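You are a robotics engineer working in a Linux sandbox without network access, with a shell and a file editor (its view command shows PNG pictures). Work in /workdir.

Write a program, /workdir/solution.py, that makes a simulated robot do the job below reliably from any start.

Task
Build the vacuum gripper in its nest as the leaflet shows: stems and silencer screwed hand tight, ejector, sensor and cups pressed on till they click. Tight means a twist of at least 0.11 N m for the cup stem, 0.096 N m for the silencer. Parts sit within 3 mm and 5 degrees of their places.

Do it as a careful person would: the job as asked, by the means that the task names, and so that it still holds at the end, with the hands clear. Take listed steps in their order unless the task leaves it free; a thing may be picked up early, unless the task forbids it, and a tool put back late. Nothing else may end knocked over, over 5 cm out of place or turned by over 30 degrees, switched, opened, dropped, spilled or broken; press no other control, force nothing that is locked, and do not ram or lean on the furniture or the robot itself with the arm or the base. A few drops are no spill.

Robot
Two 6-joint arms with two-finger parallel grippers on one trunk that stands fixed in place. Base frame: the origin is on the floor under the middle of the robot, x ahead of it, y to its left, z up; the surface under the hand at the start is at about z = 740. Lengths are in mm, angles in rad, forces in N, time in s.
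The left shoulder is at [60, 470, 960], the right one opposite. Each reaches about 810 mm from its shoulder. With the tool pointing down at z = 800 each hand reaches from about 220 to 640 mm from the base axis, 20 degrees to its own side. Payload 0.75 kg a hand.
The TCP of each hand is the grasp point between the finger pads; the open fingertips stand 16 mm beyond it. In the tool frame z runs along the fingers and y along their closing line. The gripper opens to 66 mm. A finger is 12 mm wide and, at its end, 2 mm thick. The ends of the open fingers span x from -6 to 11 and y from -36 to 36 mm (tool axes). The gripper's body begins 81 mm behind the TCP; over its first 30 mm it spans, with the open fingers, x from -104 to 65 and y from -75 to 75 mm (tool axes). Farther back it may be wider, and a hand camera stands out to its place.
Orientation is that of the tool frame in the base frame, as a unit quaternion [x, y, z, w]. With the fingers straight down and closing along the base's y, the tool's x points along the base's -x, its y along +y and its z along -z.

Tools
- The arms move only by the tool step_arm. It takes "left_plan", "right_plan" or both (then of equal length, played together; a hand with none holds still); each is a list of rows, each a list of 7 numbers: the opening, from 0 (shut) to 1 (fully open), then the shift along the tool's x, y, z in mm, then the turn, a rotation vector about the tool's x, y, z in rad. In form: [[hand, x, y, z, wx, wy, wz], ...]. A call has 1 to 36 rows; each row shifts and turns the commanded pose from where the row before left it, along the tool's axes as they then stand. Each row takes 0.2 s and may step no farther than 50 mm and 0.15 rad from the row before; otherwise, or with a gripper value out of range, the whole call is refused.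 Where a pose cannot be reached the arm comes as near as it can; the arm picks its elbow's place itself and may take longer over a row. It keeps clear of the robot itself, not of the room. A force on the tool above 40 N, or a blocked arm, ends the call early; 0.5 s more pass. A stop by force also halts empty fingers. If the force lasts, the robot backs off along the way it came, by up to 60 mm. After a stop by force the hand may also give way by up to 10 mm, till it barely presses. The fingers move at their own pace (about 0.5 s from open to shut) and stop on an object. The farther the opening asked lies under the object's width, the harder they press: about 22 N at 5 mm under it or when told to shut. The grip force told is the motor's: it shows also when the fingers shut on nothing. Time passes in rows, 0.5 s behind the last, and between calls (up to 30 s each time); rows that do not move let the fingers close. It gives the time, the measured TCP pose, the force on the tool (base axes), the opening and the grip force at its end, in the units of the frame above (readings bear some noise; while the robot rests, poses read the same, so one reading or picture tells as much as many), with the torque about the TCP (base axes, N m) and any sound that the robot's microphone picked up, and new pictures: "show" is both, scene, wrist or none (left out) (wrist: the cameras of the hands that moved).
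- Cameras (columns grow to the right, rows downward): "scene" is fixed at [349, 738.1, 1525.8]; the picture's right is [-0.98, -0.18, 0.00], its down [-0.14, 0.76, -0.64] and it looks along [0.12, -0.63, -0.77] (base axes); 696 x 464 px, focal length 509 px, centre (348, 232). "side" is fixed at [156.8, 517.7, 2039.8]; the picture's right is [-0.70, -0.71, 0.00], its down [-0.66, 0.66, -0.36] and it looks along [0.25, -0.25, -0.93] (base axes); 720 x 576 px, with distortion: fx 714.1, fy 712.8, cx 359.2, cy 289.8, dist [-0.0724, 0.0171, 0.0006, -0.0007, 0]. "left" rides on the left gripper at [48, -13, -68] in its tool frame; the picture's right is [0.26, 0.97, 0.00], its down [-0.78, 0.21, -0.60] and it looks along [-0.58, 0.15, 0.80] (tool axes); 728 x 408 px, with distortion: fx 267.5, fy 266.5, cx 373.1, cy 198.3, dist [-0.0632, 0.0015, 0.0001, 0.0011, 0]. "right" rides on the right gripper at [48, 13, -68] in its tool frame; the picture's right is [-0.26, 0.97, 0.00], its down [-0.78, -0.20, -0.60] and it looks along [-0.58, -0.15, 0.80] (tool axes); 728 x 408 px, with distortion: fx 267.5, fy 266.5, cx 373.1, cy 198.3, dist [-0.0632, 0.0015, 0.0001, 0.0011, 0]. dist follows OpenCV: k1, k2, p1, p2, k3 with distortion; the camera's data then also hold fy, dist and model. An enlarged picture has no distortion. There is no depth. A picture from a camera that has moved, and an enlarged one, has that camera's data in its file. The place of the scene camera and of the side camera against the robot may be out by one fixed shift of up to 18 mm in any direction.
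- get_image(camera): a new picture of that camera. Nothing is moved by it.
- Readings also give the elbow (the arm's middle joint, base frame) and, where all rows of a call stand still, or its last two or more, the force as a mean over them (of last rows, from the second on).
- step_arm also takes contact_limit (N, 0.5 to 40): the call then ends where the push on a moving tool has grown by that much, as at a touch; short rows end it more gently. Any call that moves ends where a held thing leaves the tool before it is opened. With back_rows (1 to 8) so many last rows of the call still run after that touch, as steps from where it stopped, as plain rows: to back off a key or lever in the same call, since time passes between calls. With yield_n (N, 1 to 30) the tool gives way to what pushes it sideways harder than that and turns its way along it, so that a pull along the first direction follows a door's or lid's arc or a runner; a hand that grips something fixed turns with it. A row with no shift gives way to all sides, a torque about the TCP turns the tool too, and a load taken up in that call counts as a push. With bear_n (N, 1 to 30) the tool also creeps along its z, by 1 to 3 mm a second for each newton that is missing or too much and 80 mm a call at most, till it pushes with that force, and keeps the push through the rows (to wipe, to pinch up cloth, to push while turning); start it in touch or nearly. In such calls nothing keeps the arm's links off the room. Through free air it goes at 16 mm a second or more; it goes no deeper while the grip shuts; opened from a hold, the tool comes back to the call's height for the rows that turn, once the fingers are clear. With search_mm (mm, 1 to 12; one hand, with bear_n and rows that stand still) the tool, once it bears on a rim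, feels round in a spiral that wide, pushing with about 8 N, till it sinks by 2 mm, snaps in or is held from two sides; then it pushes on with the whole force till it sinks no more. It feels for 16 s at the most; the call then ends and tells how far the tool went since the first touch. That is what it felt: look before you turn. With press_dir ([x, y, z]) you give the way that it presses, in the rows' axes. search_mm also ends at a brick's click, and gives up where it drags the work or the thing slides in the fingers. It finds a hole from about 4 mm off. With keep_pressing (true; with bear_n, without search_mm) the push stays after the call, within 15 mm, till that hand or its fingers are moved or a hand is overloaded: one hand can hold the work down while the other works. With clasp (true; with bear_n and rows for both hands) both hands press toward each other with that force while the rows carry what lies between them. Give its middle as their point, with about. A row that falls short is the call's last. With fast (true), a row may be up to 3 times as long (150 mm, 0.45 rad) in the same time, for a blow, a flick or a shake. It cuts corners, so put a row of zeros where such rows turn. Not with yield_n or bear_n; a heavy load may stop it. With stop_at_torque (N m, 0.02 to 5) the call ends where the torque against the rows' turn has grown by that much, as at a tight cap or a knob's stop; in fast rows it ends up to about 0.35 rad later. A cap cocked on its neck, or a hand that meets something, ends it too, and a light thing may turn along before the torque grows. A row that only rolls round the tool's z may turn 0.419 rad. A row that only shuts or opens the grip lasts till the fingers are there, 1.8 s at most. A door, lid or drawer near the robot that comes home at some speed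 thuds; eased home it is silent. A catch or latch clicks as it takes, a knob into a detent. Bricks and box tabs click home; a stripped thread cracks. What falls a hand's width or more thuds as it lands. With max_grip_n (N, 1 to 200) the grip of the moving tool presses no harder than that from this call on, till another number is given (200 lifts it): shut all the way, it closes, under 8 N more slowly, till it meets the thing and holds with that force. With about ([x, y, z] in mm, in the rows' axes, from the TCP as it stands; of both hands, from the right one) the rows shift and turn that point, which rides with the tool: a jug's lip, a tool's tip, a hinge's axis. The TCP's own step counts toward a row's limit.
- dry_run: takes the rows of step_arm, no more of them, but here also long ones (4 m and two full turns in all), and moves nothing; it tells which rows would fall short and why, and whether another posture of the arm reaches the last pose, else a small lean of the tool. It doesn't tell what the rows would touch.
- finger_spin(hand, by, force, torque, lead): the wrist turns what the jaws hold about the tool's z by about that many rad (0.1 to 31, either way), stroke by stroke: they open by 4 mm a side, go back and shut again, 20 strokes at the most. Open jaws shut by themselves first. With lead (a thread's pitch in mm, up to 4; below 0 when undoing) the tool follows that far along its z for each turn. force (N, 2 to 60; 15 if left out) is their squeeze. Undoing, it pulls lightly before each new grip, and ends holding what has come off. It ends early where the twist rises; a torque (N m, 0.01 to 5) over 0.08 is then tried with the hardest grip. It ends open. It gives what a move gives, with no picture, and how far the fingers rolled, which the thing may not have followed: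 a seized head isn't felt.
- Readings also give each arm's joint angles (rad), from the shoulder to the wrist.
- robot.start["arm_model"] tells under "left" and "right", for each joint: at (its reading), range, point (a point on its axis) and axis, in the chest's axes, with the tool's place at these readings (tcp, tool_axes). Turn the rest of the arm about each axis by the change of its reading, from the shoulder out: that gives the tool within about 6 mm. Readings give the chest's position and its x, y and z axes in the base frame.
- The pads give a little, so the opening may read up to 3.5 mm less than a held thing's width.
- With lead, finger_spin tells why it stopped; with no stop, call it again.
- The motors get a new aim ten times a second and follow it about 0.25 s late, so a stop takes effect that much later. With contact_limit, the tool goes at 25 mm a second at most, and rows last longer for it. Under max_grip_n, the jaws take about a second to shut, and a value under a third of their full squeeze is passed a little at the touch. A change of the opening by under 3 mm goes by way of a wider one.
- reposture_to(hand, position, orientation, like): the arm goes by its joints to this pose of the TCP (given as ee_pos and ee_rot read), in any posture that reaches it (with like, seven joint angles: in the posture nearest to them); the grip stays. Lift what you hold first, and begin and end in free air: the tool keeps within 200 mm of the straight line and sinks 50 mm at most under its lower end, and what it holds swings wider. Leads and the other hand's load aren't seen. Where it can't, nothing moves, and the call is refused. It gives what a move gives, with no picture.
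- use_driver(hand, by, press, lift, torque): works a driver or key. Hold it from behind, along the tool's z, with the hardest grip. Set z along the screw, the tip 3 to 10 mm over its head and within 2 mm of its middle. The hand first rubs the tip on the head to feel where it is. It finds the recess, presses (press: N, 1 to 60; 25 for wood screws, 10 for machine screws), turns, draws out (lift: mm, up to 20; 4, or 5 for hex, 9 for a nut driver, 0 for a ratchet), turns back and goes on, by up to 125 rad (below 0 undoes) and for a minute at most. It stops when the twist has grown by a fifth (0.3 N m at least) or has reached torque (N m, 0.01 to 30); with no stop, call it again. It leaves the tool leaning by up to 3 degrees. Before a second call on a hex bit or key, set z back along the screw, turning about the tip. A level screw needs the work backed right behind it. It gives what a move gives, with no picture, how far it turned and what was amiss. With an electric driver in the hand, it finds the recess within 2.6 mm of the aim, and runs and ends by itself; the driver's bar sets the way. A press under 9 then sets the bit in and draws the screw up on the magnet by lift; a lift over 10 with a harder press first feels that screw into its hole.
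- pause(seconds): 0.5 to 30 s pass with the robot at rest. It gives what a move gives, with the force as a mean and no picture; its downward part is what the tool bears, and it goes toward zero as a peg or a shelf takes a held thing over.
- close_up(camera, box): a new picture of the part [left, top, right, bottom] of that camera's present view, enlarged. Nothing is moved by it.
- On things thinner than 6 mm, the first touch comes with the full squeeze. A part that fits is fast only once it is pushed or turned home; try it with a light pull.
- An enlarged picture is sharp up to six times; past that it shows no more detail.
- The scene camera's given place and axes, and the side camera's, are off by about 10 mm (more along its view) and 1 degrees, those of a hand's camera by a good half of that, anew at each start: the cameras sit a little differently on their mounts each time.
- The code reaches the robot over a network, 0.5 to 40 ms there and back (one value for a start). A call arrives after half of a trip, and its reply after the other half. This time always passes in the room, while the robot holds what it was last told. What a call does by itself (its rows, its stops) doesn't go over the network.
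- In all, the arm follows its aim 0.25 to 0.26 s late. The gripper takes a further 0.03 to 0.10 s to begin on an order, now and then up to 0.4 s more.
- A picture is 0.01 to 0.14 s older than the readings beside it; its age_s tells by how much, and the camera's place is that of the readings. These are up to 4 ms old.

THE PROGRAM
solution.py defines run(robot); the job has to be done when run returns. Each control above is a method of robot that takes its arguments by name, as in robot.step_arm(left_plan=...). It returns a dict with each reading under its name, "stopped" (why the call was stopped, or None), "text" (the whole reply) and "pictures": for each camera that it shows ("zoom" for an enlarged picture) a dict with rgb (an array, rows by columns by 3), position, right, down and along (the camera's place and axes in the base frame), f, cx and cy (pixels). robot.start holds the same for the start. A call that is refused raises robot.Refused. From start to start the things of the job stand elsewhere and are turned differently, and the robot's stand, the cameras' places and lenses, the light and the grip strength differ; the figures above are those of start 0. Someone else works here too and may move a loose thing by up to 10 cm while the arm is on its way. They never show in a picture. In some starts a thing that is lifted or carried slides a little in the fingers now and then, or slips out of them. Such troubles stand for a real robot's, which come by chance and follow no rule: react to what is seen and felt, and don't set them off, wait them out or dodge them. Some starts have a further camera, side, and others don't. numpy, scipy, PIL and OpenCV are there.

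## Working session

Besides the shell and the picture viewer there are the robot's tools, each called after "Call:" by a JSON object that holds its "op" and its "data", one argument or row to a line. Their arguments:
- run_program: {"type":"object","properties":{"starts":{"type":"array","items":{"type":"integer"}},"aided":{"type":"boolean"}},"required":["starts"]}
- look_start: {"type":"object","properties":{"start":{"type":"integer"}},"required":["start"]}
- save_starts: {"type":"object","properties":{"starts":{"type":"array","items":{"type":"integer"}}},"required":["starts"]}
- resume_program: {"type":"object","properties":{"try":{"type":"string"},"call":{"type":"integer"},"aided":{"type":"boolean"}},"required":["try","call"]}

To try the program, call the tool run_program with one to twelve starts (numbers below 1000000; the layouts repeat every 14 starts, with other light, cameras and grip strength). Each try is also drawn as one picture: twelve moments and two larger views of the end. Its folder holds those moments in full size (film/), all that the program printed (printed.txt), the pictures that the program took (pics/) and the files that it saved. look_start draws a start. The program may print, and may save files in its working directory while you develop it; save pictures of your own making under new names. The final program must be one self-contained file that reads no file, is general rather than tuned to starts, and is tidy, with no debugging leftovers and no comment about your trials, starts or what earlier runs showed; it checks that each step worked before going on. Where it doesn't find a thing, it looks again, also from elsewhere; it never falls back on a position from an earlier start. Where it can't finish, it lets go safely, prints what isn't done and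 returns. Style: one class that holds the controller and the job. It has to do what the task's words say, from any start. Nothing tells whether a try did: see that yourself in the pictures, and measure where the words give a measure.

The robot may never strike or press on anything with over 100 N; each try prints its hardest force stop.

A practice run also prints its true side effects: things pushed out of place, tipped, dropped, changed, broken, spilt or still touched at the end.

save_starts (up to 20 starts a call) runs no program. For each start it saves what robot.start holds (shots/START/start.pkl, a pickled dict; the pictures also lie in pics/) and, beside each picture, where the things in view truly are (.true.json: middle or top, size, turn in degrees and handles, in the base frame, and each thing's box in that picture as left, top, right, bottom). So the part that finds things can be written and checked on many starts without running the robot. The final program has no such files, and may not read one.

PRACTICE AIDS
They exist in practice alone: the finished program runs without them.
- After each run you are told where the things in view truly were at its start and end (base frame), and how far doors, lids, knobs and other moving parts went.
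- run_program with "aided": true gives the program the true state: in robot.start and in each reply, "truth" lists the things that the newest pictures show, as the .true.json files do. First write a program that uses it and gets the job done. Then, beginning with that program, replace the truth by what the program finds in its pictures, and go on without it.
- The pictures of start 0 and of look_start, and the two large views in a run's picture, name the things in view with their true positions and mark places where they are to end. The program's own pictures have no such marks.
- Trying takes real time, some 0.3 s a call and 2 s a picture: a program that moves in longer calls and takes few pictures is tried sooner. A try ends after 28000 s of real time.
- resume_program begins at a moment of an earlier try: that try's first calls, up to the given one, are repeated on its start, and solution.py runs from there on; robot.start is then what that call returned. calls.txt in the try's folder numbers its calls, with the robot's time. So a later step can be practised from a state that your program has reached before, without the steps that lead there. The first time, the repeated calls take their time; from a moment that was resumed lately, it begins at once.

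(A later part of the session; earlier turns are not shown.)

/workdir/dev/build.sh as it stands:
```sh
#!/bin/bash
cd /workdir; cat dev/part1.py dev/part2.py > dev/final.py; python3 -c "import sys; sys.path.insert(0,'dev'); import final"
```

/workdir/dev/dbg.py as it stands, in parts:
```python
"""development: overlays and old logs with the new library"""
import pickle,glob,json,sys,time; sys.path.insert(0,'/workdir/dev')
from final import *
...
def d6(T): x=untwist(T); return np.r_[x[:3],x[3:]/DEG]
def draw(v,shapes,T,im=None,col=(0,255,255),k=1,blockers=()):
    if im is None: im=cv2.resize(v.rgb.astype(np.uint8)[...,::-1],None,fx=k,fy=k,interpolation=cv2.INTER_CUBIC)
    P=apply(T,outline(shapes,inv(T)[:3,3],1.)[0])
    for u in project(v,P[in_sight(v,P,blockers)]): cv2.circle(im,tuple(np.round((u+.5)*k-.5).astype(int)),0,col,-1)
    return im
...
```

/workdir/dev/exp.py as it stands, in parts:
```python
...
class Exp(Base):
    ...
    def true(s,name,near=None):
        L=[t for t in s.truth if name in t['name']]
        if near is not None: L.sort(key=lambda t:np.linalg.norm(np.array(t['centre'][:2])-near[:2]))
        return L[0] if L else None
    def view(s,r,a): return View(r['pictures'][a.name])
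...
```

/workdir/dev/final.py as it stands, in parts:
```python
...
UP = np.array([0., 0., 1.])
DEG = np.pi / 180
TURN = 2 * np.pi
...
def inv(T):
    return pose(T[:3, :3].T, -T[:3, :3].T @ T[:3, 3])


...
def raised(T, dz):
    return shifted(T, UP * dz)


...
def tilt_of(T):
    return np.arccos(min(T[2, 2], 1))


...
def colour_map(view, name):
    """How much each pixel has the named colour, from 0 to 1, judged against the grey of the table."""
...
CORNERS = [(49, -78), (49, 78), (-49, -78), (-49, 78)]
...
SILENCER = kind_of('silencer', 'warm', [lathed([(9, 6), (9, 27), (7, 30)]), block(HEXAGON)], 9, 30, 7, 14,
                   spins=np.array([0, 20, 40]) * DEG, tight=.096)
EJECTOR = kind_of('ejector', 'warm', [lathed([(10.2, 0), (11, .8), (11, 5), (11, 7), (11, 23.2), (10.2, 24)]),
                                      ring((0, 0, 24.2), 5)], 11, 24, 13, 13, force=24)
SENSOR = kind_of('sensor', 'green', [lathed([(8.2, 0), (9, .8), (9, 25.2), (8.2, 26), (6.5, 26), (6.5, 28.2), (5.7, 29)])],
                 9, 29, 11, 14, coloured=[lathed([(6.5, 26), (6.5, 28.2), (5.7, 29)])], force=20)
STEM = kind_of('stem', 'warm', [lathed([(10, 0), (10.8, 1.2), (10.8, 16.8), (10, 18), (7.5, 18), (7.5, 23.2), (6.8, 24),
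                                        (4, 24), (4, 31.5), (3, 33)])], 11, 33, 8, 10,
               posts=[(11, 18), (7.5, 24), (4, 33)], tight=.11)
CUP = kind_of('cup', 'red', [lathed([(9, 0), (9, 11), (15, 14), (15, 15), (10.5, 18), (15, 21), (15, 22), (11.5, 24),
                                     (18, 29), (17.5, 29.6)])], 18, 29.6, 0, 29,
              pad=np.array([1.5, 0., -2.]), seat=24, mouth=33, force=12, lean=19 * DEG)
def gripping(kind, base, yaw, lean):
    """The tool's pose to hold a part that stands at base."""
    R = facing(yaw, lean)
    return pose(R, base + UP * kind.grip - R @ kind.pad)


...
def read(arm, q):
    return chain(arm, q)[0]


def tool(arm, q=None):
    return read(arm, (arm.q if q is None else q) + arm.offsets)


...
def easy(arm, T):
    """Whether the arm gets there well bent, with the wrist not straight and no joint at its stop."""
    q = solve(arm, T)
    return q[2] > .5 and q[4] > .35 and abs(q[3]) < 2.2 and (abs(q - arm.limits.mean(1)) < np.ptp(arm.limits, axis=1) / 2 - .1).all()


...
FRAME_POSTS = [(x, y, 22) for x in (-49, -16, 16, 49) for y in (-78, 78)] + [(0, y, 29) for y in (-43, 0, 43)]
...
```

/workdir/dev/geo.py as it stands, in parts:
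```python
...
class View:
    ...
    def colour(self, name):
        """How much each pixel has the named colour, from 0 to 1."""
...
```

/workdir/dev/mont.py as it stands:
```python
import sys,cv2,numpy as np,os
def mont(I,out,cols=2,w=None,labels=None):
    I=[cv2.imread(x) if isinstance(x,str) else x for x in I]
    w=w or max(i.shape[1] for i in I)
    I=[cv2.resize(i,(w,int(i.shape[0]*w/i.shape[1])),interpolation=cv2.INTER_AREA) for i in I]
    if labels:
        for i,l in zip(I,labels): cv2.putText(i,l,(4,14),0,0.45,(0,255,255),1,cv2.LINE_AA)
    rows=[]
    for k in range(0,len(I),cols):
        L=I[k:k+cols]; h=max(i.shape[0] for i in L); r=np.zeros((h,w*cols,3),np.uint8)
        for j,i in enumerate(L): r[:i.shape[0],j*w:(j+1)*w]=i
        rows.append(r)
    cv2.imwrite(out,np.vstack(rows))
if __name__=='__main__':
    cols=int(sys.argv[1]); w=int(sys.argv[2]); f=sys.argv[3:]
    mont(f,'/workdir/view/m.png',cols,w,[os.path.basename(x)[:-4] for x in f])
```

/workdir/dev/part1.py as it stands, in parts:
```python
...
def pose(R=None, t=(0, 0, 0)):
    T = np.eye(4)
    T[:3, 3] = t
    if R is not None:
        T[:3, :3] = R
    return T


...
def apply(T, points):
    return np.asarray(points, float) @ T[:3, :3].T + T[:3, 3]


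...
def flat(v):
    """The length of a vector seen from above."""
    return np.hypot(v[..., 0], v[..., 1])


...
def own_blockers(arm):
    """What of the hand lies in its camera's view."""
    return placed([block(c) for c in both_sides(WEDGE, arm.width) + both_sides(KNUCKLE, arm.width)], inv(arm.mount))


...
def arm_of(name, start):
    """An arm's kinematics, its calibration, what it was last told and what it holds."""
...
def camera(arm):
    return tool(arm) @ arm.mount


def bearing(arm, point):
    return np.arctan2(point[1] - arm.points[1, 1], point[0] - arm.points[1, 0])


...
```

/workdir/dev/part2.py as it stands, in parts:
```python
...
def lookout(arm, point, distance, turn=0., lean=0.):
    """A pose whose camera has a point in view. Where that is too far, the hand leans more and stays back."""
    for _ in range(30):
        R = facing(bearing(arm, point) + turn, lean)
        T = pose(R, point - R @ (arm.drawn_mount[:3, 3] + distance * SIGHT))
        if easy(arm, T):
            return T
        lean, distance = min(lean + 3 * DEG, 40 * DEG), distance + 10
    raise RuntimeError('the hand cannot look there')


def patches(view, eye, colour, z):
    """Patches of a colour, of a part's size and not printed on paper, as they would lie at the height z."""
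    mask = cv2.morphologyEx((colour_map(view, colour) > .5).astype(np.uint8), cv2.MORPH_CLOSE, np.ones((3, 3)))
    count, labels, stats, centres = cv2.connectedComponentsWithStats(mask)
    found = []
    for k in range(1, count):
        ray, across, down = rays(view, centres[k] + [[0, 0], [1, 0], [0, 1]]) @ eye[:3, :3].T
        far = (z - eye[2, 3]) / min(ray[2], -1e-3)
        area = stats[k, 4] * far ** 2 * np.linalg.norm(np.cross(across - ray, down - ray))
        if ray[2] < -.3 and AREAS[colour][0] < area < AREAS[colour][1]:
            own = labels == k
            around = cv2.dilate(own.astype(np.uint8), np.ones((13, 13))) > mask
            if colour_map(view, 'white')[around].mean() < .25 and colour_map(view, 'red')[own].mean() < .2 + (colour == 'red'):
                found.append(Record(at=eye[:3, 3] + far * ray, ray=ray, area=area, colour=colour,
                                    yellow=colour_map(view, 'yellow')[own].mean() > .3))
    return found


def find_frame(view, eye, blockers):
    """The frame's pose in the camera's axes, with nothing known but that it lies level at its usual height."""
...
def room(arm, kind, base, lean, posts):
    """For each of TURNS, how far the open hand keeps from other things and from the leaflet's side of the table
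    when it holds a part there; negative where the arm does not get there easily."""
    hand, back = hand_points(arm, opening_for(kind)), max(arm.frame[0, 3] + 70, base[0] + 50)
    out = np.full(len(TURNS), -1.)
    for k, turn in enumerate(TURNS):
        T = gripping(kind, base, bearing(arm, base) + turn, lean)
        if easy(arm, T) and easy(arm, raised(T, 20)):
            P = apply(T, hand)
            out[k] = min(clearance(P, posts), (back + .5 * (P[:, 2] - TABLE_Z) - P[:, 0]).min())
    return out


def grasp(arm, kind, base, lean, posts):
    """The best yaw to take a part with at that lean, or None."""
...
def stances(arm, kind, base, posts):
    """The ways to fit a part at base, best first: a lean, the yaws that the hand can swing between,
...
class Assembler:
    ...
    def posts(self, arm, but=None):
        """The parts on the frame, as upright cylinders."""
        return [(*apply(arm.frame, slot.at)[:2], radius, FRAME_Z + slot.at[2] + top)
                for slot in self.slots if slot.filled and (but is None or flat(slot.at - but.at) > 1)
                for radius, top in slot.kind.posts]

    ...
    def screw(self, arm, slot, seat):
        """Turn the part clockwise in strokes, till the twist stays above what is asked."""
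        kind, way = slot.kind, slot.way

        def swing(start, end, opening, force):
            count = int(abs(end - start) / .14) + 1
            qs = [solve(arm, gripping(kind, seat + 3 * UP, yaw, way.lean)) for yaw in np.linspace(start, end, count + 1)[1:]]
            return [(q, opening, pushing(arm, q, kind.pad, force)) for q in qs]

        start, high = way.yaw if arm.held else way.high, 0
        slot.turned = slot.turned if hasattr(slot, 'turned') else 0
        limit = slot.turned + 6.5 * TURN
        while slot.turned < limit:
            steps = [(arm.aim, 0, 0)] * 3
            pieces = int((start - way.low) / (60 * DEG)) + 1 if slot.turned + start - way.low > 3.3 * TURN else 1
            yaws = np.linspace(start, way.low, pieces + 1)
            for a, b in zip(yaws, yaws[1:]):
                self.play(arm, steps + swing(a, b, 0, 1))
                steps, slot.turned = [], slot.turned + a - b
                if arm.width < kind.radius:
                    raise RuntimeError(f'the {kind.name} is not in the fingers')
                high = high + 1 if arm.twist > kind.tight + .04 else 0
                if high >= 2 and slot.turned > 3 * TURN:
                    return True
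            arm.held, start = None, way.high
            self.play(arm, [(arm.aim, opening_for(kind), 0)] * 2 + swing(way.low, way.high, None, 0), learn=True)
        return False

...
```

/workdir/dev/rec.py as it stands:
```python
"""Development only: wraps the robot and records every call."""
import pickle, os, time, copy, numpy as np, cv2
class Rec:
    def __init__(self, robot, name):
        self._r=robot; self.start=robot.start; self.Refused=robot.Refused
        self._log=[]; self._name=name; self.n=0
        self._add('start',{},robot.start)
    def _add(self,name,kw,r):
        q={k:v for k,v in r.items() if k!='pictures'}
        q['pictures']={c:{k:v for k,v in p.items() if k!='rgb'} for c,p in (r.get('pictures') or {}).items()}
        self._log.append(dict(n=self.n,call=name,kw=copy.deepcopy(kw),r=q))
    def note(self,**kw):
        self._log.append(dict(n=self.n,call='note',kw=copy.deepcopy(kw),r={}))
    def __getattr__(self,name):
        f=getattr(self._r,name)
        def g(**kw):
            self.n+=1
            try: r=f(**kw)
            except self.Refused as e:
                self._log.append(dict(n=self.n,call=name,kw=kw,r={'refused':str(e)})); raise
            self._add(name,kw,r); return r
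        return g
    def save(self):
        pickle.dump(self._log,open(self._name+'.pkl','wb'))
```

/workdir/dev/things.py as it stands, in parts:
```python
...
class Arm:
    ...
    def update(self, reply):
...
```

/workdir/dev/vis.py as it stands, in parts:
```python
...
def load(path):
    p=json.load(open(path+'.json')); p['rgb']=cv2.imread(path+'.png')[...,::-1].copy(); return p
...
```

```bash
cd /workdir; cat > /tmp/c.py <<'E'
import sys; sys.path.insert(0,'/workdir/dev')
from dbg import *
for i in range(14):
    s=pickle.load(open(f'/workdir/shots/{i}/start.pkl','rb'))
    a=arm_of('left',s); v=a.lens; T=json.load(open(f'/workdir/shots/{i}/pics/000_left.true.json'))['things']
    t0=time.time(); f=find_frame(v,camera(a),own_blockers(a)); dt=time.time()-t0
    P=[p for c in('red','green','warm') for p in patches(v,camera(a),c,778)]
    print(i,f and ('%.2f %d'%(f.share,f.count),d6(camera(a)@f.T).round(0)),'%.1fs'%dt,len(P),' '.join('%s%d,%d'%(p.colour[0].upper() if p.yellow else p.colour[0],*p.at[:2]) for p in P))
E
python3 /tmp/c.py
cat > /tmp/d.py <<'E'
import sys; sys.path.insert(0,'/workdir/dev')
from dbg import *
for i in (0,1,4,7,11):
    s=pickle.load(open(f'/workdir/shots/{i}/start.pkl','rb')); T={}
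    for c in('scene','side','left','right'):
        for t in json.load(open(f'/workdir/shots/{i}/pics/000_{c}.true.json'))['things']: T[t['name'],tuple(t['centre'])]=t
    T=list(T.values()); c=[t for t in T if 'frame' in t['name']][0]['centre']
    class R: start=s
    A=Assembler(R); a=A.left; a.frame=A.right.frame=pose(t=(*c[:2],794))
    corners = sorted(CORNERS, key=lambda xy: -flat(apply(a.frame, (*xy, 0)) - a.points[1]))
    places = [(SILENCER, (0, 0)), (EJECTOR, (0, 43)), (SENSOR, (0, -43))]+[(kind, xy) for kind in (STEM, CUP) for xy in corners]
    A.slots=[Record(kind=k,at=np.array([*xy,k.seat],float),filled=False) for k,xy in places]
    small=[t for t in T if t['size'][0]<40]; print('layout',i,c)
    for sl in A.slots:
        t0=time.time(); W=stances(a,sl.kind,apply(a.frame,sl.at),A.posts(a,sl)); dt=time.time()-t0; b=bearing(a,apply(a.frame,sl.at)); sl.filled=True
        w=W[0]; G=[]
        for t in small:
            if {'stem':'stem','cup':'suction'}.get(sl.kind.name,sl.kind.name) in t['name']:
                base=np.array([*t['centre'][:2],759.]); posts=[(*o['centre'][:2],20 if 'suction' in o['name'] else 13,791) for o in small if o is not t]+[(*apply(a.frame,(x,y,0))[:2],r,794) for x,y,r in FRAME_POSTS]+A.posts(a)
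                y=grasp(a,sl.kind,base,w.lean,posts); G.append(None if y is None else round((y-bearing(a,base))/DEG))
        if sl.kind is CUP: y=grasp(a,CUP,np.array([380,0,740.]),w.lean,posts); G.append(('spot',y and round((y-bearing(a,[380,0]))/DEG)))
        print('  ',sl.kind.name,sl.at[:2],' '.join('%d[%d %d %d]'%(round(w.lean/DEG),round((w.low-b)/DEG),round((w.yaw-b)/DEG),round((w.high-b)/DEG)) for w in W[:3]),G,'%.1fs'%dt)
E
python3 /tmp/d.py
```

```text
0 ('0.35 371', array([542., 180., 776.,  -4.,   3.,  90.])) 0.8s 12 r519,-18 r539,-83 r568,-177 g559,329 w401,326 w408,372 w557,-144 w414,418 w421,464 w522,161 w553,380 W553,433
1 ('0.86 611', array([508., 140., 798.,  -3.,   2.,  -1.])) 0.7s 11 r819,0 g600,356 w478,154 w456,319 w450,365 w443,411 w437,457 w600,408 W609,457 w819,0 w859,29
2 ('0.28 307', array([490., 180., 799.,   1.,   3.,  90.])) 0.9s 13 r591,-267 r865,5 g560,268 w380,282 w394,326 w410,370 w486,144 w557,-157 w424,413 w590,-262 w571,315 W589,361 w868,3
3 ('0.92 745', array([506., 166., 773.,   4.,   3.,  -1.])) 0.6s 14 r524,-112 r542,-59 r560,-5 g547,394 w366,507 w387,464 w406,420 w523,-110 w467,190 w425,378 w541,-57 w559,-4 W515,496 w527,445
4 None 0.0s 8 r401,-23 g618,356 w426,444 w452,407 w478,369 w505,330 w601,407 W596,457
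5 ('0.83 310', array([547., 178., 780.,   5.,  -3.,  -2.])) 0.6s 15 r564,-81 r562,-6 r560,48 r938,124 g600,340 w562,-52 w413,515 w502,178 w438,473 w560,49 w463,431 w487,390 w593,395 W597,452 w935,123
6 ('0.96 648', array([530., 138., 797.,  -0.,  -2.,  -2.])) 0.5s 9 r534,-102 g547,316 w419,285 w427,331 w435,378 w501,148 w444,424 W516,421 w529,369
7 ('0.28 193', array([563., 157., 779.,  -3.,   3.,  80.])) 0.5s 10 r397,-73 r418,-169 g546,255 w364,298 w387,257 w411,215 w434,173 w563,301 W587,347 w1094,-104
8 None 0.0s 10 r511,-116 r522,-48 g590,328 w456,296 w464,342 w471,387 w479,432 w545,156 w577,380 W571,430
9 ('0.98 306', array([529., 130., 799.,  -3.,   0.,  -0.])) 0.4s 13 r432,-123 r856,133 g531,308 w398,278 w406,324 w413,369 w420,413 w500,135 W494,407 w509,358 w905,-89 w853,133 w1002,-170
10 ('0.25 131', array([554., 205., 777.,  -1.,  -2.,  90.])) 0.5s 17 r386,-98 r388,-36 r391,28 r393,94 g651,316 w386,-98 w388,-34 w391,29 w393,94 w403,255 w396,303 w388,351 w380,401 w531,173 W581,410 w611,364 w1042,-16
11 ('0.33 270', array([528., 285., 792.,  -0.,  -0.,  65.])) 0.5s 10 r413,-65 g602,397 w399,-20 w456,435 w443,479 w484,346 w470,391 w602,445 W612,495 w1120,-238
12 None 0.0s 12 r546,-58 g550,313 w356,361 w367,408 w378,454 w389,502 w542,-94 w544,369 W546,424 w923,-143 w1035,-222 w1055,-205
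13 None 0.0s 11 r465,-80 g591,359 w467,311 w466,358 w463,406 w461,454 w591,412 W601,465 w767,-86 w732,-7 w923,-223
layout 0 [524.0, 150.0, 771.0]
   silencer [0. 0.] 0[-100 0 100] 5[-100 0 100] 10[-100 0 100] [-52] 0.2s
   ejector [ 0. 43.] 0[-100 -52 -4] 0[52 76 100] 5[-100 -52 0] [48] 0.2s
   sensor [  0. -43.] 0[-100 0 100] 5[-100 0 100] 10[-96 -32 4] [-36] 0.2s
   stem [ 49. -78.] 30[-52 16 52] 25[-44 16 44] 20[-32 8 32] [-48, -96, 92, 44] 0.1s
   stem [-49. -78.] 0[-100 0 100] 5[-100 0 100] 10[-100 0 100] [44, 64, -68, -48] 0.3s
   stem [49. 78.] 0[-100 0 100] 5[-100 0 100] 10[-100 0 100] [44, 64, -68, -48] 0.3s
   stem [-49.  78.] 0[-100 0 100] 5[-100 0 100] 10[-100 0 100] [44, 64, -68, -48] 0.3s
   cup [ 49. -78.] 20[-28 0 28] 25[-40 0 40] 30[-48 0 48] [-12, None, None, None, ('spot', 0)] 0.1s
   cup [-49. -78.] 20[-100 0 100] 25[-96 0 96] 30[-96 0 96] [-20, None, None, None, ('spot', 0)] 0.2s
   cup [49. 78.] 20[-100 0 100] 25[-100 0 100] 30[-100 0 100] [-20, None, None, None, ('spot', 0)] 0.2s
   cup [-49.  78.] 20[-100 0 100] 25[-100 0 100] 30[-100 -56 -12] [-20, None, None, None, ('spot', 0)] 0.2s
layout 1 [524.0, 150.0, 771.0]
   silencer [0. 0.] 0[-100 0 100] 5[-100 0 100] 10[-100 0 100] [48] 0.2s
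   ejector [ 0. 43.] 0[-100 -52 -4] 0[52 76 100] 5[-100 -48 0] [44] 0.2s
   sensor [  0. -43.] 0[-100 0 100] 5[-100 0 100] 10[-96 -32 4] [-48] 0.2s
   stem [ 49. -78.] 30[-52 20 52] 25[-44 16 44] 20[-32 12 32] [-36, -76, -68, 64] 0.1s
   stem [-49. -78.] 0[-100 0 100] 5[-100 0 100] 10[-100 0 100] [-64, -56, -52, -32] 0.3s
   stem [49. 78.] 0[-100 0 100] 5[-100 0 100] 10[-100 0 100] [-64, -56, -52, -32] 0.3s
   stem [-49.  78.] 0[-100 0 100] 5[-100 0 100] 10[-100 0 100] [-64, -56, -52, -32] 0.3s
   cup [ 49. -78.] 20[-24 0 24] 25[-40 0 40] 30[-48 0 48] [None, None, None, None, ('spot', 0)] 0.1s
   cup [-49. -78.] 20[-100 0 100] 25[-96 0 96] 30[-96 0 96] [None, None, None, None, ('spot', 0)] 0.2s
   cup [49. 78.] 20[-100 0 100] 25[-100 0 100] 30[-100 0 100] [None, None, None, None, ('spot', 0)] 0.2s
   cup [-49.  78.] 20[-100 0 100] 25[-100 0 100] 30[-100 -56 -12] [None, None, None, None, ('spot', 0)] 0.2s
layout 4 [574.0, 150.0, 771.0]
   silencer [0. 0.] 10[-68 0 68] 15[-72 0 72] 20[-76 0 76] [-52] 0.2s
   ejector [ 0. 43.] 0[-100 -52 -4] 0[52 76 100] 5[-100 -52 0] [48] 0.2s
   sensor [  0. -43.] 15[-44 -24 -4] 20[-56 -32 -12] 15[20 32 44] [48] 0.2s
   stem [ 49. -78.] 35[-28 16 28] 40[-32 16 32] 30[-16 8 16] [-32, -52, -48, 76] 0.1s
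   stem [49. 78.] 15[-64 0 64] 10[-56 0 56] 20[-68 0 68] [-16, -40, -36, -32] 0.2s
   stem [-49. -78.] 15[-68 0 68] 20[-72 0 72] 10[-56 0 56] [-16, -40, -36, -32] 0.2s
   stem [-49.  78.] 0[-100 0 100] 5[-100 0 100] 10[-100 0 100] [-40, -36, -28, -12] 0.3s
   cup [ 49. -78.] 35[-28 0 28] 40[-36 0 36] 45[-40 0 40] [-28, -20, 0, None, ('spot', None)] 0.1s
   cup [49. 78.] 20[-68 0 68] 25[-72 0 72] 30[-72 0 72] [0, 0, None, None, ('spot', None)] 0.2s
   cup [-49. -78.] 20[-68 0 68] 25[-72 0 72] 30[-72 0 72] [0, 0, None, None, ('spot', None)] 0.2s
   cup [-49.  78.] 20[-100 0 100] 25[-100 0 100] 30[-100 0 100] [0, 0, None, None, ('spot', None)] 0.3s
layout 7 [574.0, 100.0, 771.0]
   silencer [0. 0.] 20[-52 0 52] 25[-56 0 56] 30[-60 0 60] [68] 0.1s
   ejector [ 0. 43.] 10[-60 -28 8] 15[-68 -12 44] 20[-72 -16 44] [44] 0.2s
   sensor [  0. -43.] 25[-36 -24 -12] 30[-44 -24 -16] 30[20 32 44] [24] 0.1s
   stem [ 49. -78.] 40[-8 0 8] 45[-12 8 16] [-32, None, None, 96] 0.1s
   stem [-49. -78.] 25[-48 0 48] 30[-52 0 52] 20[-36 0 36] [-44, -40, -36, -28] 0.2s
   stem [49. 78.] 20[-52 0 52] 25[-56 0 56] 30[-60 0 60] [-44, -36, -24, -16] 0.2s
   stem [-49.  78.] 0[-100 0 100] 5[-100 0 100] 10[-100 0 100] [-8, -8, 0, 0] 0.5s
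   cup [ 49. -78.] 45[-20 0 20] [-24, 8, None, None, ('spot', -28)] 0.1s
   cup [-49. -78.] 20[-32 0 32] 25[-44 0 44] 30[-52 0 52] [0, None, None, None, ('spot', 0)] 0.1s
   cup [49. 78.] 20[-44 0 44] 25[-56 0 56] 30[-60 0 60] [0, None, None, None, ('spot', 0)] 0.2s
   cup [-49.  78.] 20[-100 0 100] 25[-100 0 100] 30[-100 0 100] [0, None, None, None, ('spot', 0)] 0.3s
layout 11 [524.0, 200.0, 771.0]
   silencer [0. 0.] 0[-100 0 100] 5[-100 0 100] 10[-100 0 100] [48] 0.3s
   ejector [ 0. 43.] 0[-100 -56 -8] 0[48 72 100] 5[-100 -52 -4] [40] 0.3s
   sensor [  0. -43.] 0[-100 0 100] 5[-100 0 100] 10[-100 -36 0] [52] 0.3s
   stem [ 49. -78.] 20[-64 8 64] 15[-56 0 56] 25[-68 12 68] [-36, -72, -60, -60] 0.2s
   stem [49. 78.] 0[-100 0 100] 5[-100 0 100] 10[-100 0 100] [-60, -56, -48, -48] 0.3s
   stem [-49. -78.] 0[-100 0 100] 5[-100 0 100] 10[-100 0 100] [-60, -56, -48, -48] 0.3s
   stem [-49.  78.] 0[-100 0 100] 5[-100 0 100] 10[-100 0 100] [-60, -56, -48, -48] 0.3s
   cup [ 49. -78.] 20[-60 0 60] 25[-64 0 64] 30[-68 0 68] [0, 0, None, None, ('spot', None)] 0.2s
   cup [49. 78.] 20[-100 0 100] 25[-100 0 100] 30[-100 0 100] [0, 0, None, None, ('spot', None)] 0.2s
   cup [-49. -78.] 20[-100 0 100] 25[-100 0 100] 30[-100 0 100] [0, 0, None, None, ('spot', None)] 0.2s
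   cup [-49.  78.] 20[-100 0 100] 25[-100 0 100] 30[-100 -60 -16] [0, 0, None, None, ('spot', None)] 0.2s
```

```bash
cd /workdir; python3 - <<'E'
p='/workdir/dev/part2.py'; s=open(p).read()
s=s.replace("""            if colour_map(view, 'white')[around].mean() < .25 and colour_map(view, 'red')[own].mean() < .2 + (colour == 'red'):
""","""            fringe = colour == 'warm' and colour_map(view, 'red')[around].mean() > .12
            if colour_map(view, 'white')[around].mean() < .25 and not fringe:
""")
s=s.replace("easy(arm, raised(T, 20))","easy(arm, raised(T, 5))")
s=s.replace("        slot.turned = slot.turned if hasattr(slot, 'turned') else 0\n","")
open(p,'w').write(s)
E
dev/build.sh; python3 /tmp/c.py | cut -c1-230 | tail -5
cat > dev/harness.py <<'E'
"""development: logging, overlays and checkpoints round the final program"""
import sys,pickle,time,traceback,io,os; sys.path.insert(0,'/workdir/dev')
import final
from dbg import *
from rec import Rec
KINDS=dict(silencer=SILENCER,ejector=EJECTOR,sensor=SENSOR,stem=STEM,cup=CUP)
TRUE=dict(silencer='silencer',ejector='ejector',sensor='sensor',stem='cup stem',cup='suction')
class P(pickle.Pickler):
    def persistent_id(s,o): return next((k for k,v in KINDS.items() if v is o),None)
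class U(pickle.Unpickler):
    def persistent_load(s,k): return KINDS[k]
def f1(x): return '['+' '.join('%.1f'%v for v in np.ravel(x))+']'
class Dev(Assembler):
    def __init__(s,robot,state=None):
        s.rb=Rec(robot,'log'); s.t0=time.time(); s.truth=[]; s.time=0; s.out=open('dev.txt','w'); s.fits=[]; s.depth=0
        if state:
            s.__dict__.update(U(open(state,'rb')).load()); s.robot=s.rb
        else: super().__init__(s.rb)
        raw=final.fit_pose
        def logged(view,shapes,guess,doubt,blockers=(),step=.7,colour=None,reach=0.):
            f=raw(view,shapes,guess,doubt,blockers,step,colour,reach); f.args=(view,shapes,guess,doubt,blockers); s.pending.append(f); return f
        s.pending=[]; final.fit_pose=logged
    def say(s,*a): print('#%d t%.0f'%(s.rb.n,s.time),*a,file=s.out,flush=True)
    def call(s,c,**kw):
        r=super().call(c,**kw)
        if r.get('truth'): s.truth=r['truth']
        s.time=r.get('time',s.time)
        if r.get('heard') or r.get('stopped'): s.say('   !!',c,r.get('heard'),r.get('stopped'))
        extra=[l for l in r['text'].split('\n') if 'short' in l or 'reach' in l]
        if extra: s.say('   ??',extra)
        return r
    def true(s,name,near=None):
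        L=[t for t in s.truth if name in t['name'] and 'holder' not in t['name']]
        if near is not None: L.sort(key=lambda t:np.linalg.norm(np.array(t['centre'][:2])-near[:2]))
        return L and '%s y%d t%d z%s'%([int(x) for x in L[0]['centre']],L[0]['yaw'],L[0]['tilt'],[int(x) for x in L[0]['foot_top_z']])
    def overlay(s,name,key=lambda f:f.merit):
        F,s.pending=s.pending,[]
        if not F: return ''
        groups={}
        for f in F: groups.setdefault((id(f.args[0]),next((k for k,v in KINDS.items() if v.shapes is f.args[1]),'frame')),[]).append(f)
        ims={}; txt=[]
        for (v,k),G in groups.items():
            f=max(G,key=key) if k!='frame' else max(G,key=lambda f:f.count*f.share**2); view=f.args[0]
            ims[v]=draw(view,f.args[1],f.T,ims.get(v),blockers=f.args[4],col=(0,255,255) if k!='frame' else (255,0,255))
            txt.append('%s:%.2f/%.2f/%d'%(k[:4],f.score if f.merit else f.share,f.merit,f.count))
            s.fits.append(dict(n=s.rb.n,name=name,kind=k,cx=view.centre[0],guess=f.args[2],doubt=f.args[3],blockers=f.args[4],T=f.T,score=f.score,merit=f.merit))
        for j,im in enumerate(ims.values()): cv2.imwrite('o%04d_%s%s.jpg'%(s.rb.n,name,j or ''),im)
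        return ' '.join(txt)
    def checkpoint(s,name):
        P(open('cp%d.pkl'%s.rb.n,'wb')).dump({k:s.__dict__[k] for k in s.__dict__ if k not in('rb','robot','t0','out','pending','fits','depth')}); s.say('CHECKPOINT',name,'real %.0f'%(time.time()-s.t0)); s.rb.save()
    def see_fingers(s,arm,view):
        f=super().see_fingers(arm,view); s.say(' fingers',s.overlay('fingers'),f and f1(d6(inv(f.T)@inv(arm.drawn_mount)))); return f
    def calibrate(s,arm,near):
        V=super().calibrate(arm,near); s.say('calibrated',arm.name,s.overlay('calib'),f1(arm.offsets/DEG),f1(d6(arm.frame)),s.true('frame')); return V
    def survey(s):
        super().survey(); s.say('senses',[f.count for f in s.pending]); s.pending=[]
    def identify(s,arm,kind,patch):
        b=super().identify(arm,kind,patch); s.say(' identify',arm.name,kind.name,f1(patch.at),s.overlay('id'),b is not None and f1(b),s.true(TRUE[kind.name],patch.at)); return b
    def take(s,arm,part,lean,yaw):
        s.say(' take',arm.name,'lean %.0f turn %.0f'%(lean/DEG,(yaw-bearing(arm,part.base))/DEG))
        try: super().take(arm,part,lean,yaw)
        finally: s.say(' taken w',arm.width,s.overlay('take'),arm.held and f1(d6(gripping(part.kind,np.zeros(3),yaw,lean)@arm.held.T)),arm.held and f1(arm.held.origin-part.base),s.true(TRUE[part.kind.name],part.base))
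    def set_down(s,arm,base,yaw):
        super().set_down(arm,base,yaw); s.say(' set down',f1(base),s.overlay('set'))
    def see_mouth(s,arm,slot,frame=None):
        H=arm.held.T
        try: F=super().see_mouth(arm,slot,frame)
        finally: txt=s.overlay('mouth')
        X=inv(F)@tool(arm)@arm.held.T; k=slot.kind
        s.say('  mouth',txt,'tip',f1(apply(X,-UP*k.spigot)-[*slot.at[:2],k.mouth]),'tilt',f1(X[:2,2]/DEG),'dH',f1(apply(arm.held.T,-UP*k.spigot)-apply(H,-UP*k.spigot)),'dF',f1(apply(F,slot.at)-apply(arm.frame if frame is None else frame,slot.at)),'ft %.1f'%(tilt_of(F)/DEG),s.true(TRUE[k.name],apply(F,slot.at))); return F
    def aim_at(s,arm,point,goal):
        n=s.rb.n; m=super().aim_at(arm,point,goal); s.say('  aim %.2f in %d'%(m,s.rb.n-n)); return m
    def screw(s,arm,slot,seat):
        n=s.rb.n
        try: ok=super().screw(arm,slot,seat); return ok
        finally: s.say('  screw %.2f turns'%(slot.turned/TURN),' '.join('%d'%round(e['r']['left_torque'][2]*100) for e in s.rb._log if e['n']>n and 'left_torque' in e['r'] and e['r']['left_gripper_width']<2*slot.kind.radius+2))
    def press(s,arm,point,most,travel):
        n=s.rb.n; z=apply(tool(arm),point); ok=super().press(arm,point,most,travel); s.say('  press',ok,s.rb.n-n,f1(apply(tool(arm),point)-z),s.rb._log[-1]['r'].get('left_ft_force')); return ok
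    def height_of(s,arm,slot):
        try: h=super().height_of(arm,slot)
        finally: txt=s.overlay('height')
        s.say('  height',h if h is None else '%.2f'%h,txt,s.true(TRUE[slot.kind.name],slot.seat),'frame',s.true('frame')); return h
    def engage(s,arm,slot):
        b=bearing(arm,apply(arm.frame,slot.at)); w=slot.way; s.checkpoint('held'); s.say(' engage lean %.0f'%(w.lean/DEG),f1((np.array([w.low,w.yaw,w.high])-b)/DEG)); super().engage(arm,slot)
    def fit(s,slot):
        s.checkpoint('%s %s'%(slot.kind.name,slot.at[:2]))
        try: super().fit(slot)
        except RuntimeError as e: s.say('TROUBLE',e); raise
def go(robot,state=None,cls=Dev):
    d=cls(robot,state)
    try: d.run()
    except Exception: traceback.print_exc(); d.say(traceback.format_exc())
    finally:
        d.rb.save(); pickle.dump(d.fits,open('fits.pkl','wb')); print('calls',d.rb.n,'sim %.0f real %.0f'%(d.time,time.time()-d.t0))
E
cat > solution.py <<'E'
import sys; sys.path.insert(0,'/workdir/dev')
import harness
def run(robot): harness.go(robot)
E
```

```text
9 ('0.98 306', array([529., 130., 799.,  -3.,   0.,  -0.])) 0.4s 12 r432,-123 r856,133 g531,308 w398,278 w406,324 w413,369 w420,413 w500,135 W494,407 w509,358 w905,-89 w1002,-170
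10 ('0.25 131', array([554., 205., 777.,  -1.,  -2.,  90.])) 0.4s 13 r386,-98 r388,-36 r391,28 r393,94 g651,316 w403,255 w396,303 w388,351 w380,401 w531,173 W581,410 w611,364 w1042,-16
11 ('0.33 270', array([528., 285., 792.,  -0.,  -0.,  65.])) 0.6s 9 r413,-65 g602,397 w456,435 w443,479 w484,346 w470,391 w602,445 W612,495 w1120,-238
12 None 0.0s 11 r546,-58 g550,313 w356,361 w367,408 w378,454 w389,502 w544,369 W546,424 w923,-143 w1035,-222 w1055,-205
13 None 0.0s 12 r465,-80 g591,359 w467,311 w466,358 w463,406 w461,454 w591,412 W601,465 w767,-86 w732,-7 w864,-86 w923,-223
```

Call:
{"op": "run_program", "data": {
  "starts": [0],
  "aided": true
}}

```text
start 0: the program ran to its end; ended at 110 s after 74 calls; force stops 0; side effects: none; picture: runs/024_start0/film.png
truly, at the start (base frame, mm): silencer middle [539.0, 382.0, 770.0], turned -95.0 degrees; ejector cartridge middle [544.0, 436.0, 764.0], turned -95.0 degrees; vacuum sensor middle [535.0, 329.0, 766.0], turned -95.0 degrees; cup stem middle [414.0, 479.0, 771.0], turned -101.0 degrees; cup stem middle [404.0, 432.0, 771.0], turned -101.0 degrees; cup stem middle [395.0, 385.0, 771.0], turned -101.0 degrees; cup stem middle [385.0, 337.0, 771.0], turned -101.0 degrees; suction cup middle [479.0, -10.0, 773.0], turned -76.0 degrees; suction cup middle [495.0, -74.0, 773.0], turned -76.0 degrees; suction cup middle [510.0, -138.0, 773.0], turned -76.0 degrees; suction cup middle [526.0, -202.0, 773.0], turned -76.0 degrees; cup holder middle [502.0, -106.0, 752.0], turned -76.0 degrees; gripper frame middle [524.0, 150.0, 771.0], turned -90.0 degrees; stem holder middle [399.0, 408.0, 749.0], turned -101.0 degrees; fittings holder middle [539.0, 382.0, 749.0], turned -95.0 degrees
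truly, at the end (base frame, mm): silencer middle [539.0, 382.0, 770.0], turned -95.0 degrees; ejector cartridge middle [544.0, 436.0, 764.0], turned -95.0 degrees; vacuum sensor middle [535.0, 329.0, 766.0], turned -95.0 degrees; cup stem middle [414.0, 479.0, 771.0], turned -101.0 degrees; cup stem middle [404.0, 432.0, 771.0], turned -101.0 degrees; cup stem middle [395.0, 385.0, 771.0], turned -101.0 degrees; cup stem middle [385.0, 337.0, 771.0], turned -101.0 degrees; suction cup middle [479.0, -10.0, 773.0], turned -76.0 degrees; suction cup middle [495.0, -74.0, 773.0], turned -76.0 degrees; suction cup middle [510.0, -138.0, 773.0], turned -76.0 degrees; suction cup middle [526.0, -202.0, 773.0], turned -76.0 degrees; stem holder middle [399.0, 408.0, 749.0], turned -101.0 degrees; fittings holder middle [539.0, 382.0, 749.0], turned -95.0 degrees; cup holder middle [502.0, -106.0, 752.0], turned -76.0 degrees; gripper frame middle [524.0, 150.0, 771.0], turned -90.0 degrees
Trouble: the hand cannot look there
Trouble: the hand cannot look there
Trouble: the hand cannot look there
Trouble: the hand cannot look there
Trouble: the hand cannot look there
Not fitted: all parts
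calls 74 sim 110 real 128
```

```bash
cd /workdir; cat runs/024_start0/dev.txt | cut -c1-260; cat > /tmp/e.py <<'E'
import sys; sys.path.insert(0,'/workdir/dev')
from dbg import *
s=pickle.load(open(f'/workdir/shots/0/start.pkl','rb'))
a=arm_of('right',s)
for c in((524,150),(574,150),(524,200),(574,100)):
  p=np.array([*c,794.])
  for d,t,l in((300,0,0),(200,45,10),(220,-45,25),(230,0,35),(260,20,0)):
    try: T=lookout(a,p,d,t*DEG,l*DEG); print(c,d,t,l,T[:3,3].round(),np.arccos(-T[2,2])/DEG)
    except RuntimeError: print(c,d,t,l,'no')
E
python3 /tmp/e.py
```

```text
#7 t8  fingers fram:0.98/0.00/179 fram:0.93/0.00/191 [7.7 4.9 -5.8 -0.4 -0.3 -0.6]
#13 t18 calibrated left fram:0.98/0.00/1064 fram:0.86/0.00/841 fram:1.00/0.00/769 fram:0.96/0.00/911 [-0.0 0.3 -0.3 1.5 2.2 -3.7] [516.2 144.1 793.8 0.0 0.0 -0.4] [524, 150, 771] y-90 t0 z[748, 794]
#17 t24  fingers fram:0.98/0.00/2103 fram:0.87/0.00/1693 fram:1.00/0.00/1527 fram:0.96/0.00/1809 fram:0.97/0.00/176 fram:0.95/0.00/193 [-0.2 -2.8 1.2 0.1 -0.0 0.1]
#21 t29  fingers fram:0.85/0.00/747 fram:0.98/0.00/179 fram:0.95/0.00/194 [7.7 4.8 -5.8 -0.5 -0.3 -0.6]
#27 t38 calibrated left fram:0.97/0.00/1032 fram:0.89/0.00/874 fram:1.00/0.00/776 fram:0.96/0.00/896 [-0.0 0.2 -0.4 1.4 2.4 -3.8] [516.2 143.9 794.5 0.0 0.0 -0.5] [524, 150, 771] y-90 t0 z[748, 794]
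#31 t44  fingers fram:0.97/0.00/2063 fram:0.88/0.00/1713 fram:1.00/0.00/1557 fram:0.96/0.00/1757 fram:0.98/0.00/179 fram:0.91/0.00/185 [-0.2 -2.8 1.2 0.2 0.0 0.1]
#35 t50  fingers fram:0.90/0.00/853 fram:0.99/0.00/181 fram:0.96/0.00/197 [7.7 4.9 -5.8 -0.5 -0.3 -0.6]
#41 t59 calibrated left fram:0.99/0.00/1062 fram:0.85/0.00/843 fram:1.00/0.00/767 fram:0.94/0.00/870 [-0.0 0.2 -0.3 1.5 2.3 -3.8] [515.9 143.8 794.0 0.0 0.0 -0.5] [524, 150, 771] y-90 t0 z[748, 794]
#45 t65  fingers fram:0.98/0.00/2106 fram:0.85/0.00/1677 fram:1.00/0.00/1515 fram:0.95/0.00/1724 fram:0.98/0.00/178 fram:0.93/0.00/189 [-0.2 -2.8 1.2 0.2 0.0 0.2]
#49 t71  fingers fram:0.92/0.00/838 fram:0.98/0.00/179 fram:0.95/0.00/195 [7.7 4.9 -5.8 -0.5 -0.3 -0.6]
#55 t80 calibrated left fram:0.98/0.00/1053 fram:0.87/0.00/847 fram:1.00/0.00/789 fram:0.99/0.00/913 [-0.0 0.1 -0.3 1.4 2.4 -3.7] [515.5 144.4 794.7 0.0 0.0 -0.4] [524, 150, 771] y-90 t0 z[748, 794]
#59 t86  fingers fram:0.98/0.00/2094 fram:0.87/0.00/1684 fram:1.00/0.00/1569 fram:0.99/0.00/1809 fram:0.98/0.00/179 fram:0.92/0.00/186 [-0.2 -2.8 1.2 0.2 0.1 0.2]
#63 t92  fingers fram:0.90/0.00/848 fram:0.99/0.00/180 fram:0.95/0.00/195 [7.7 4.9 -5.8 -0.5 -0.3 -0.6]
#69 t101 calibrated left fram:0.97/0.00/1073 fram:0.99/0.00/849 fram:1.00/0.00/800 fram:0.94/0.00/899 [-0.0 0.3 -0.4 1.5 2.3 -3.7] [516.0 143.8 794.1 0.0 0.0 -0.4] [524, 150, 771] y-90 t0 z[748, 794]
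#73 t107  fingers fram:0.97/0.00/2140 fram:0.99/0.00/1686 fram:1.00/0.00/1584 fram:0.94/0.00/1765 fram:0.96/0.00/175 fram:0.94/0.00/190 [-0.2 -2.8 1.2 0.2 0.0 0.2]
(524, 150) 300 0 0 [ 424.   -4. 1017.] 21.00000000000002
(524, 150) 200 45 10 [ 575. -118.  959.] 40.00000000000002
(524, 150) 220 -45 25 [352. 113. 908.] 40.000000000000014
(524, 150) 230 0 35 [465.  51. 890.] 35.00000000000002
(524, 150) 260 20 0 [486. -20. 987.] 24.00000000000002
(574, 150) 300 0 0 [ 455.  -14. 1014.] 24.00000000000002
(574, 150) 200 45 10 no
(574, 150) 220 -45 25 [277. 110. 974.] 40.000000000000014
(574, 150) 230 0 35 [510.  54. 890.] 35.00000000000002
(574, 150) 260 20 0 [522. -34. 984.] 27.00000000000001
(524, 200) 300 0 0 [ 419.   27. 1014.] 24.00000000000002
(524, 200) 200 45 10 no
(524, 200) 220 -45 25 no
(524, 200) 230 0 35 [469.  99. 890.] 35.00000000000002
(524, 200) 260 20 0 [483.  -5. 980.] 30.000000000000018
(574, 100) 300 0 0 [ 473.  -31. 1019.] 18.000000000000007
(574, 100) 200 45 10 [ 599. -137.  941.] 40.00000000000003
(574, 100) 220 -45 25 [417.  79. 898.] 40.000000000000014
(574, 100) 230 0 35 [506.   6. 890.] 35.00000000000002
(574, 100) 260 20 0 [520. -65. 987.] 24.00000000000002
```

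```bash
cd /workdir; python3 - <<'E'
p='/workdir/dev/part2.py'; s=open(p).read()
s=s.replace("        lean, distance = min(lean + 3 * DEG, 40 * DEG), distance + 10\n","        lean, distance, turn = min(lean + 3 * DEG, 40 * DEG), distance + 6, turn * .96\n")
s=s.replace("Where that is too far, the hand leans more and stays back.","Where that is too far, the hand leans more and stays farther back.")
open(p,'w').write(s)
p='/workdir/dev/harness.py'; s=open(p).read()
s=s.replace("        V=super().calibrate(arm,near);","        s.say('senses',[f.count for f in s.pending]); s.pending=[]\n        V=super().calibrate(arm,near);")
s=s.replace("    def survey(s):\n        super().survey(); s.say('senses',[f.count for f in s.pending]); s.pending=[]\n","")
open(p,'w').write(s)
E
dev/build.sh; python3 /tmp/e.py
```

```text
(524, 150) 300 0 0 [435.  11. 997.] 21.00000000000002
(524, 150) 200 45 10 [523.  11. 898.] 36.99999999999999
(524, 150) 220 -45 25 [402. 104. 893.] 36.99999999999999
(524, 150) 230 0 35 [465.  51. 890.] 35.00000000000002
(524, 150) 260 20 0 [478.   6. 964.] 24.00000000000002
(574, 150) 300 0 0 [469.   4. 992.] 24.00000000000002
(574, 150) 200 45 10 [561.   1. 894.] 40.000000000000014
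(574, 150) 220 -45 25 [433.  95. 895.] 40.000000000000014
(574, 150) 230 0 35 [510.  54. 890.] 35.00000000000002
(574, 150) 260 20 0 [514.  -3. 960.] 27.00000000000001
(524, 200) 300 0 0 [432.  46. 992.] 24.00000000000002
(524, 200) 200 45 10 [520.  45. 897.] 40.00000000000003
(524, 200) 220 -45 25 [385. 128. 897.] 40.000000000000014
(524, 200) 230 0 35 [469.  99. 890.] 35.00000000000002
(524, 200) 260 20 0 [471.  31. 955.] 30.000000000000018
(574, 100) 300 0 0 [473. -31. 997.] 21.00000000000002
(574, 100) 200 45 10 [565. -28. 902.] 34.00000000000001
(574, 100) 220 -45 25 [448.  66. 893.] 36.99999999999999
(574, 100) 230 0 35 [506.   6. 890.] 35.00000000000002
(574, 100) 260 20 0 [515. -39. 964.] 24.00000000000002
```

Call:
{"op": "run_program", "data": {
  "starts": [0],
  "aided": true
}}

```text
start 0: the program ran to its end; ended at 1341 s after 950 calls; force stops 0; side effects: none; picture: runs/025_start0/film.png
truly, at the start (base frame, mm): silencer middle [539.0, 382.0, 770.0], turned -95.0 degrees; ejector cartridge middle [544.0, 436.0, 764.0], turned -95.0 degrees; vacuum sensor middle [535.0, 329.0, 766.0], turned -95.0 degrees; cup stem middle [414.0, 479.0, 771.0], turned -101.0 degrees; cup stem middle [404.0, 432.0, 771.0], turned -101.0 degrees; cup stem middle [395.0, 385.0, 771.0], turned -101.0 degrees; cup stem middle [385.0, 337.0, 771.0], turned -101.0 degrees; suction cup middle [479.0, -10.0, 773.0], turned -76.0 degrees; suction cup middle [495.0, -74.0, 773.0], turned -76.0 degrees; suction cup middle [510.0, -138.0, 773.0], turned -76.0 degrees; suction cup middle [526.0, -202.0, 773.0], turned -76.0 degrees; cup holder middle [502.0, -106.0, 752.0], turned -76.0 degrees; gripper frame middle [524.0, 150.0, 771.0], turned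 -90.0 degrees; stem holder middle [399.0, 408.0, 749.0], turned -101.0 degrees; fittings holder middle [539.0, 382.0, 749.0], turned -95.0 degrees
truly, at the end (base frame, mm): silencer middle [524.0, 150.0, 806.0], turned -79.0 degrees; ejector cartridge middle [524.0, 193.0, 800.0], turned -140.0 degrees; vacuum sensor middle [524.0, 107.0, 802.0], turned -99.0 degrees; cup stem middle [573.0, 228.0, 807.0], turned -140.0 degrees; cup stem middle [476.0, 72.0, 807.0], turned -79.0 degrees; cup stem middle [574.0, 72.0, 807.0], turned -23.0 degrees; cup stem middle [475.0, 228.0, 807.0], turned -92.0 degrees; suction cup middle [487.0, -35.0, 773.0], turned -82.0 degrees; suction cup middle [431.0, 18.0, 754.0], turned -84.0 degrees; suction cup middle [511.0, -137.0, 773.0], turned -77.0 degrees; suction cup middle [526.0, -201.0, 773.0], turned -77.0 degrees; stem holder middle [398.0, 408.0, 749.0], turned -102.0 degrees; fittings holder middle [539.0, 382.0, 749.0], turned -96.0 degrees; cup holder middle [503.0, -105.0, 752.0], turned -77.0 degrees; gripper frame middle [524.0, 150.0, 771.0], turned -90.0 degrees
Trouble: the fingers missed the cup
Trouble: the frame is not seen
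Trouble: the cup does not go in
Trouble: the frame is not seen
Trouble: the frame is not seen
Not fitted: cup, cup, cup, cup
calls 950 sim 1341 real 2070
```

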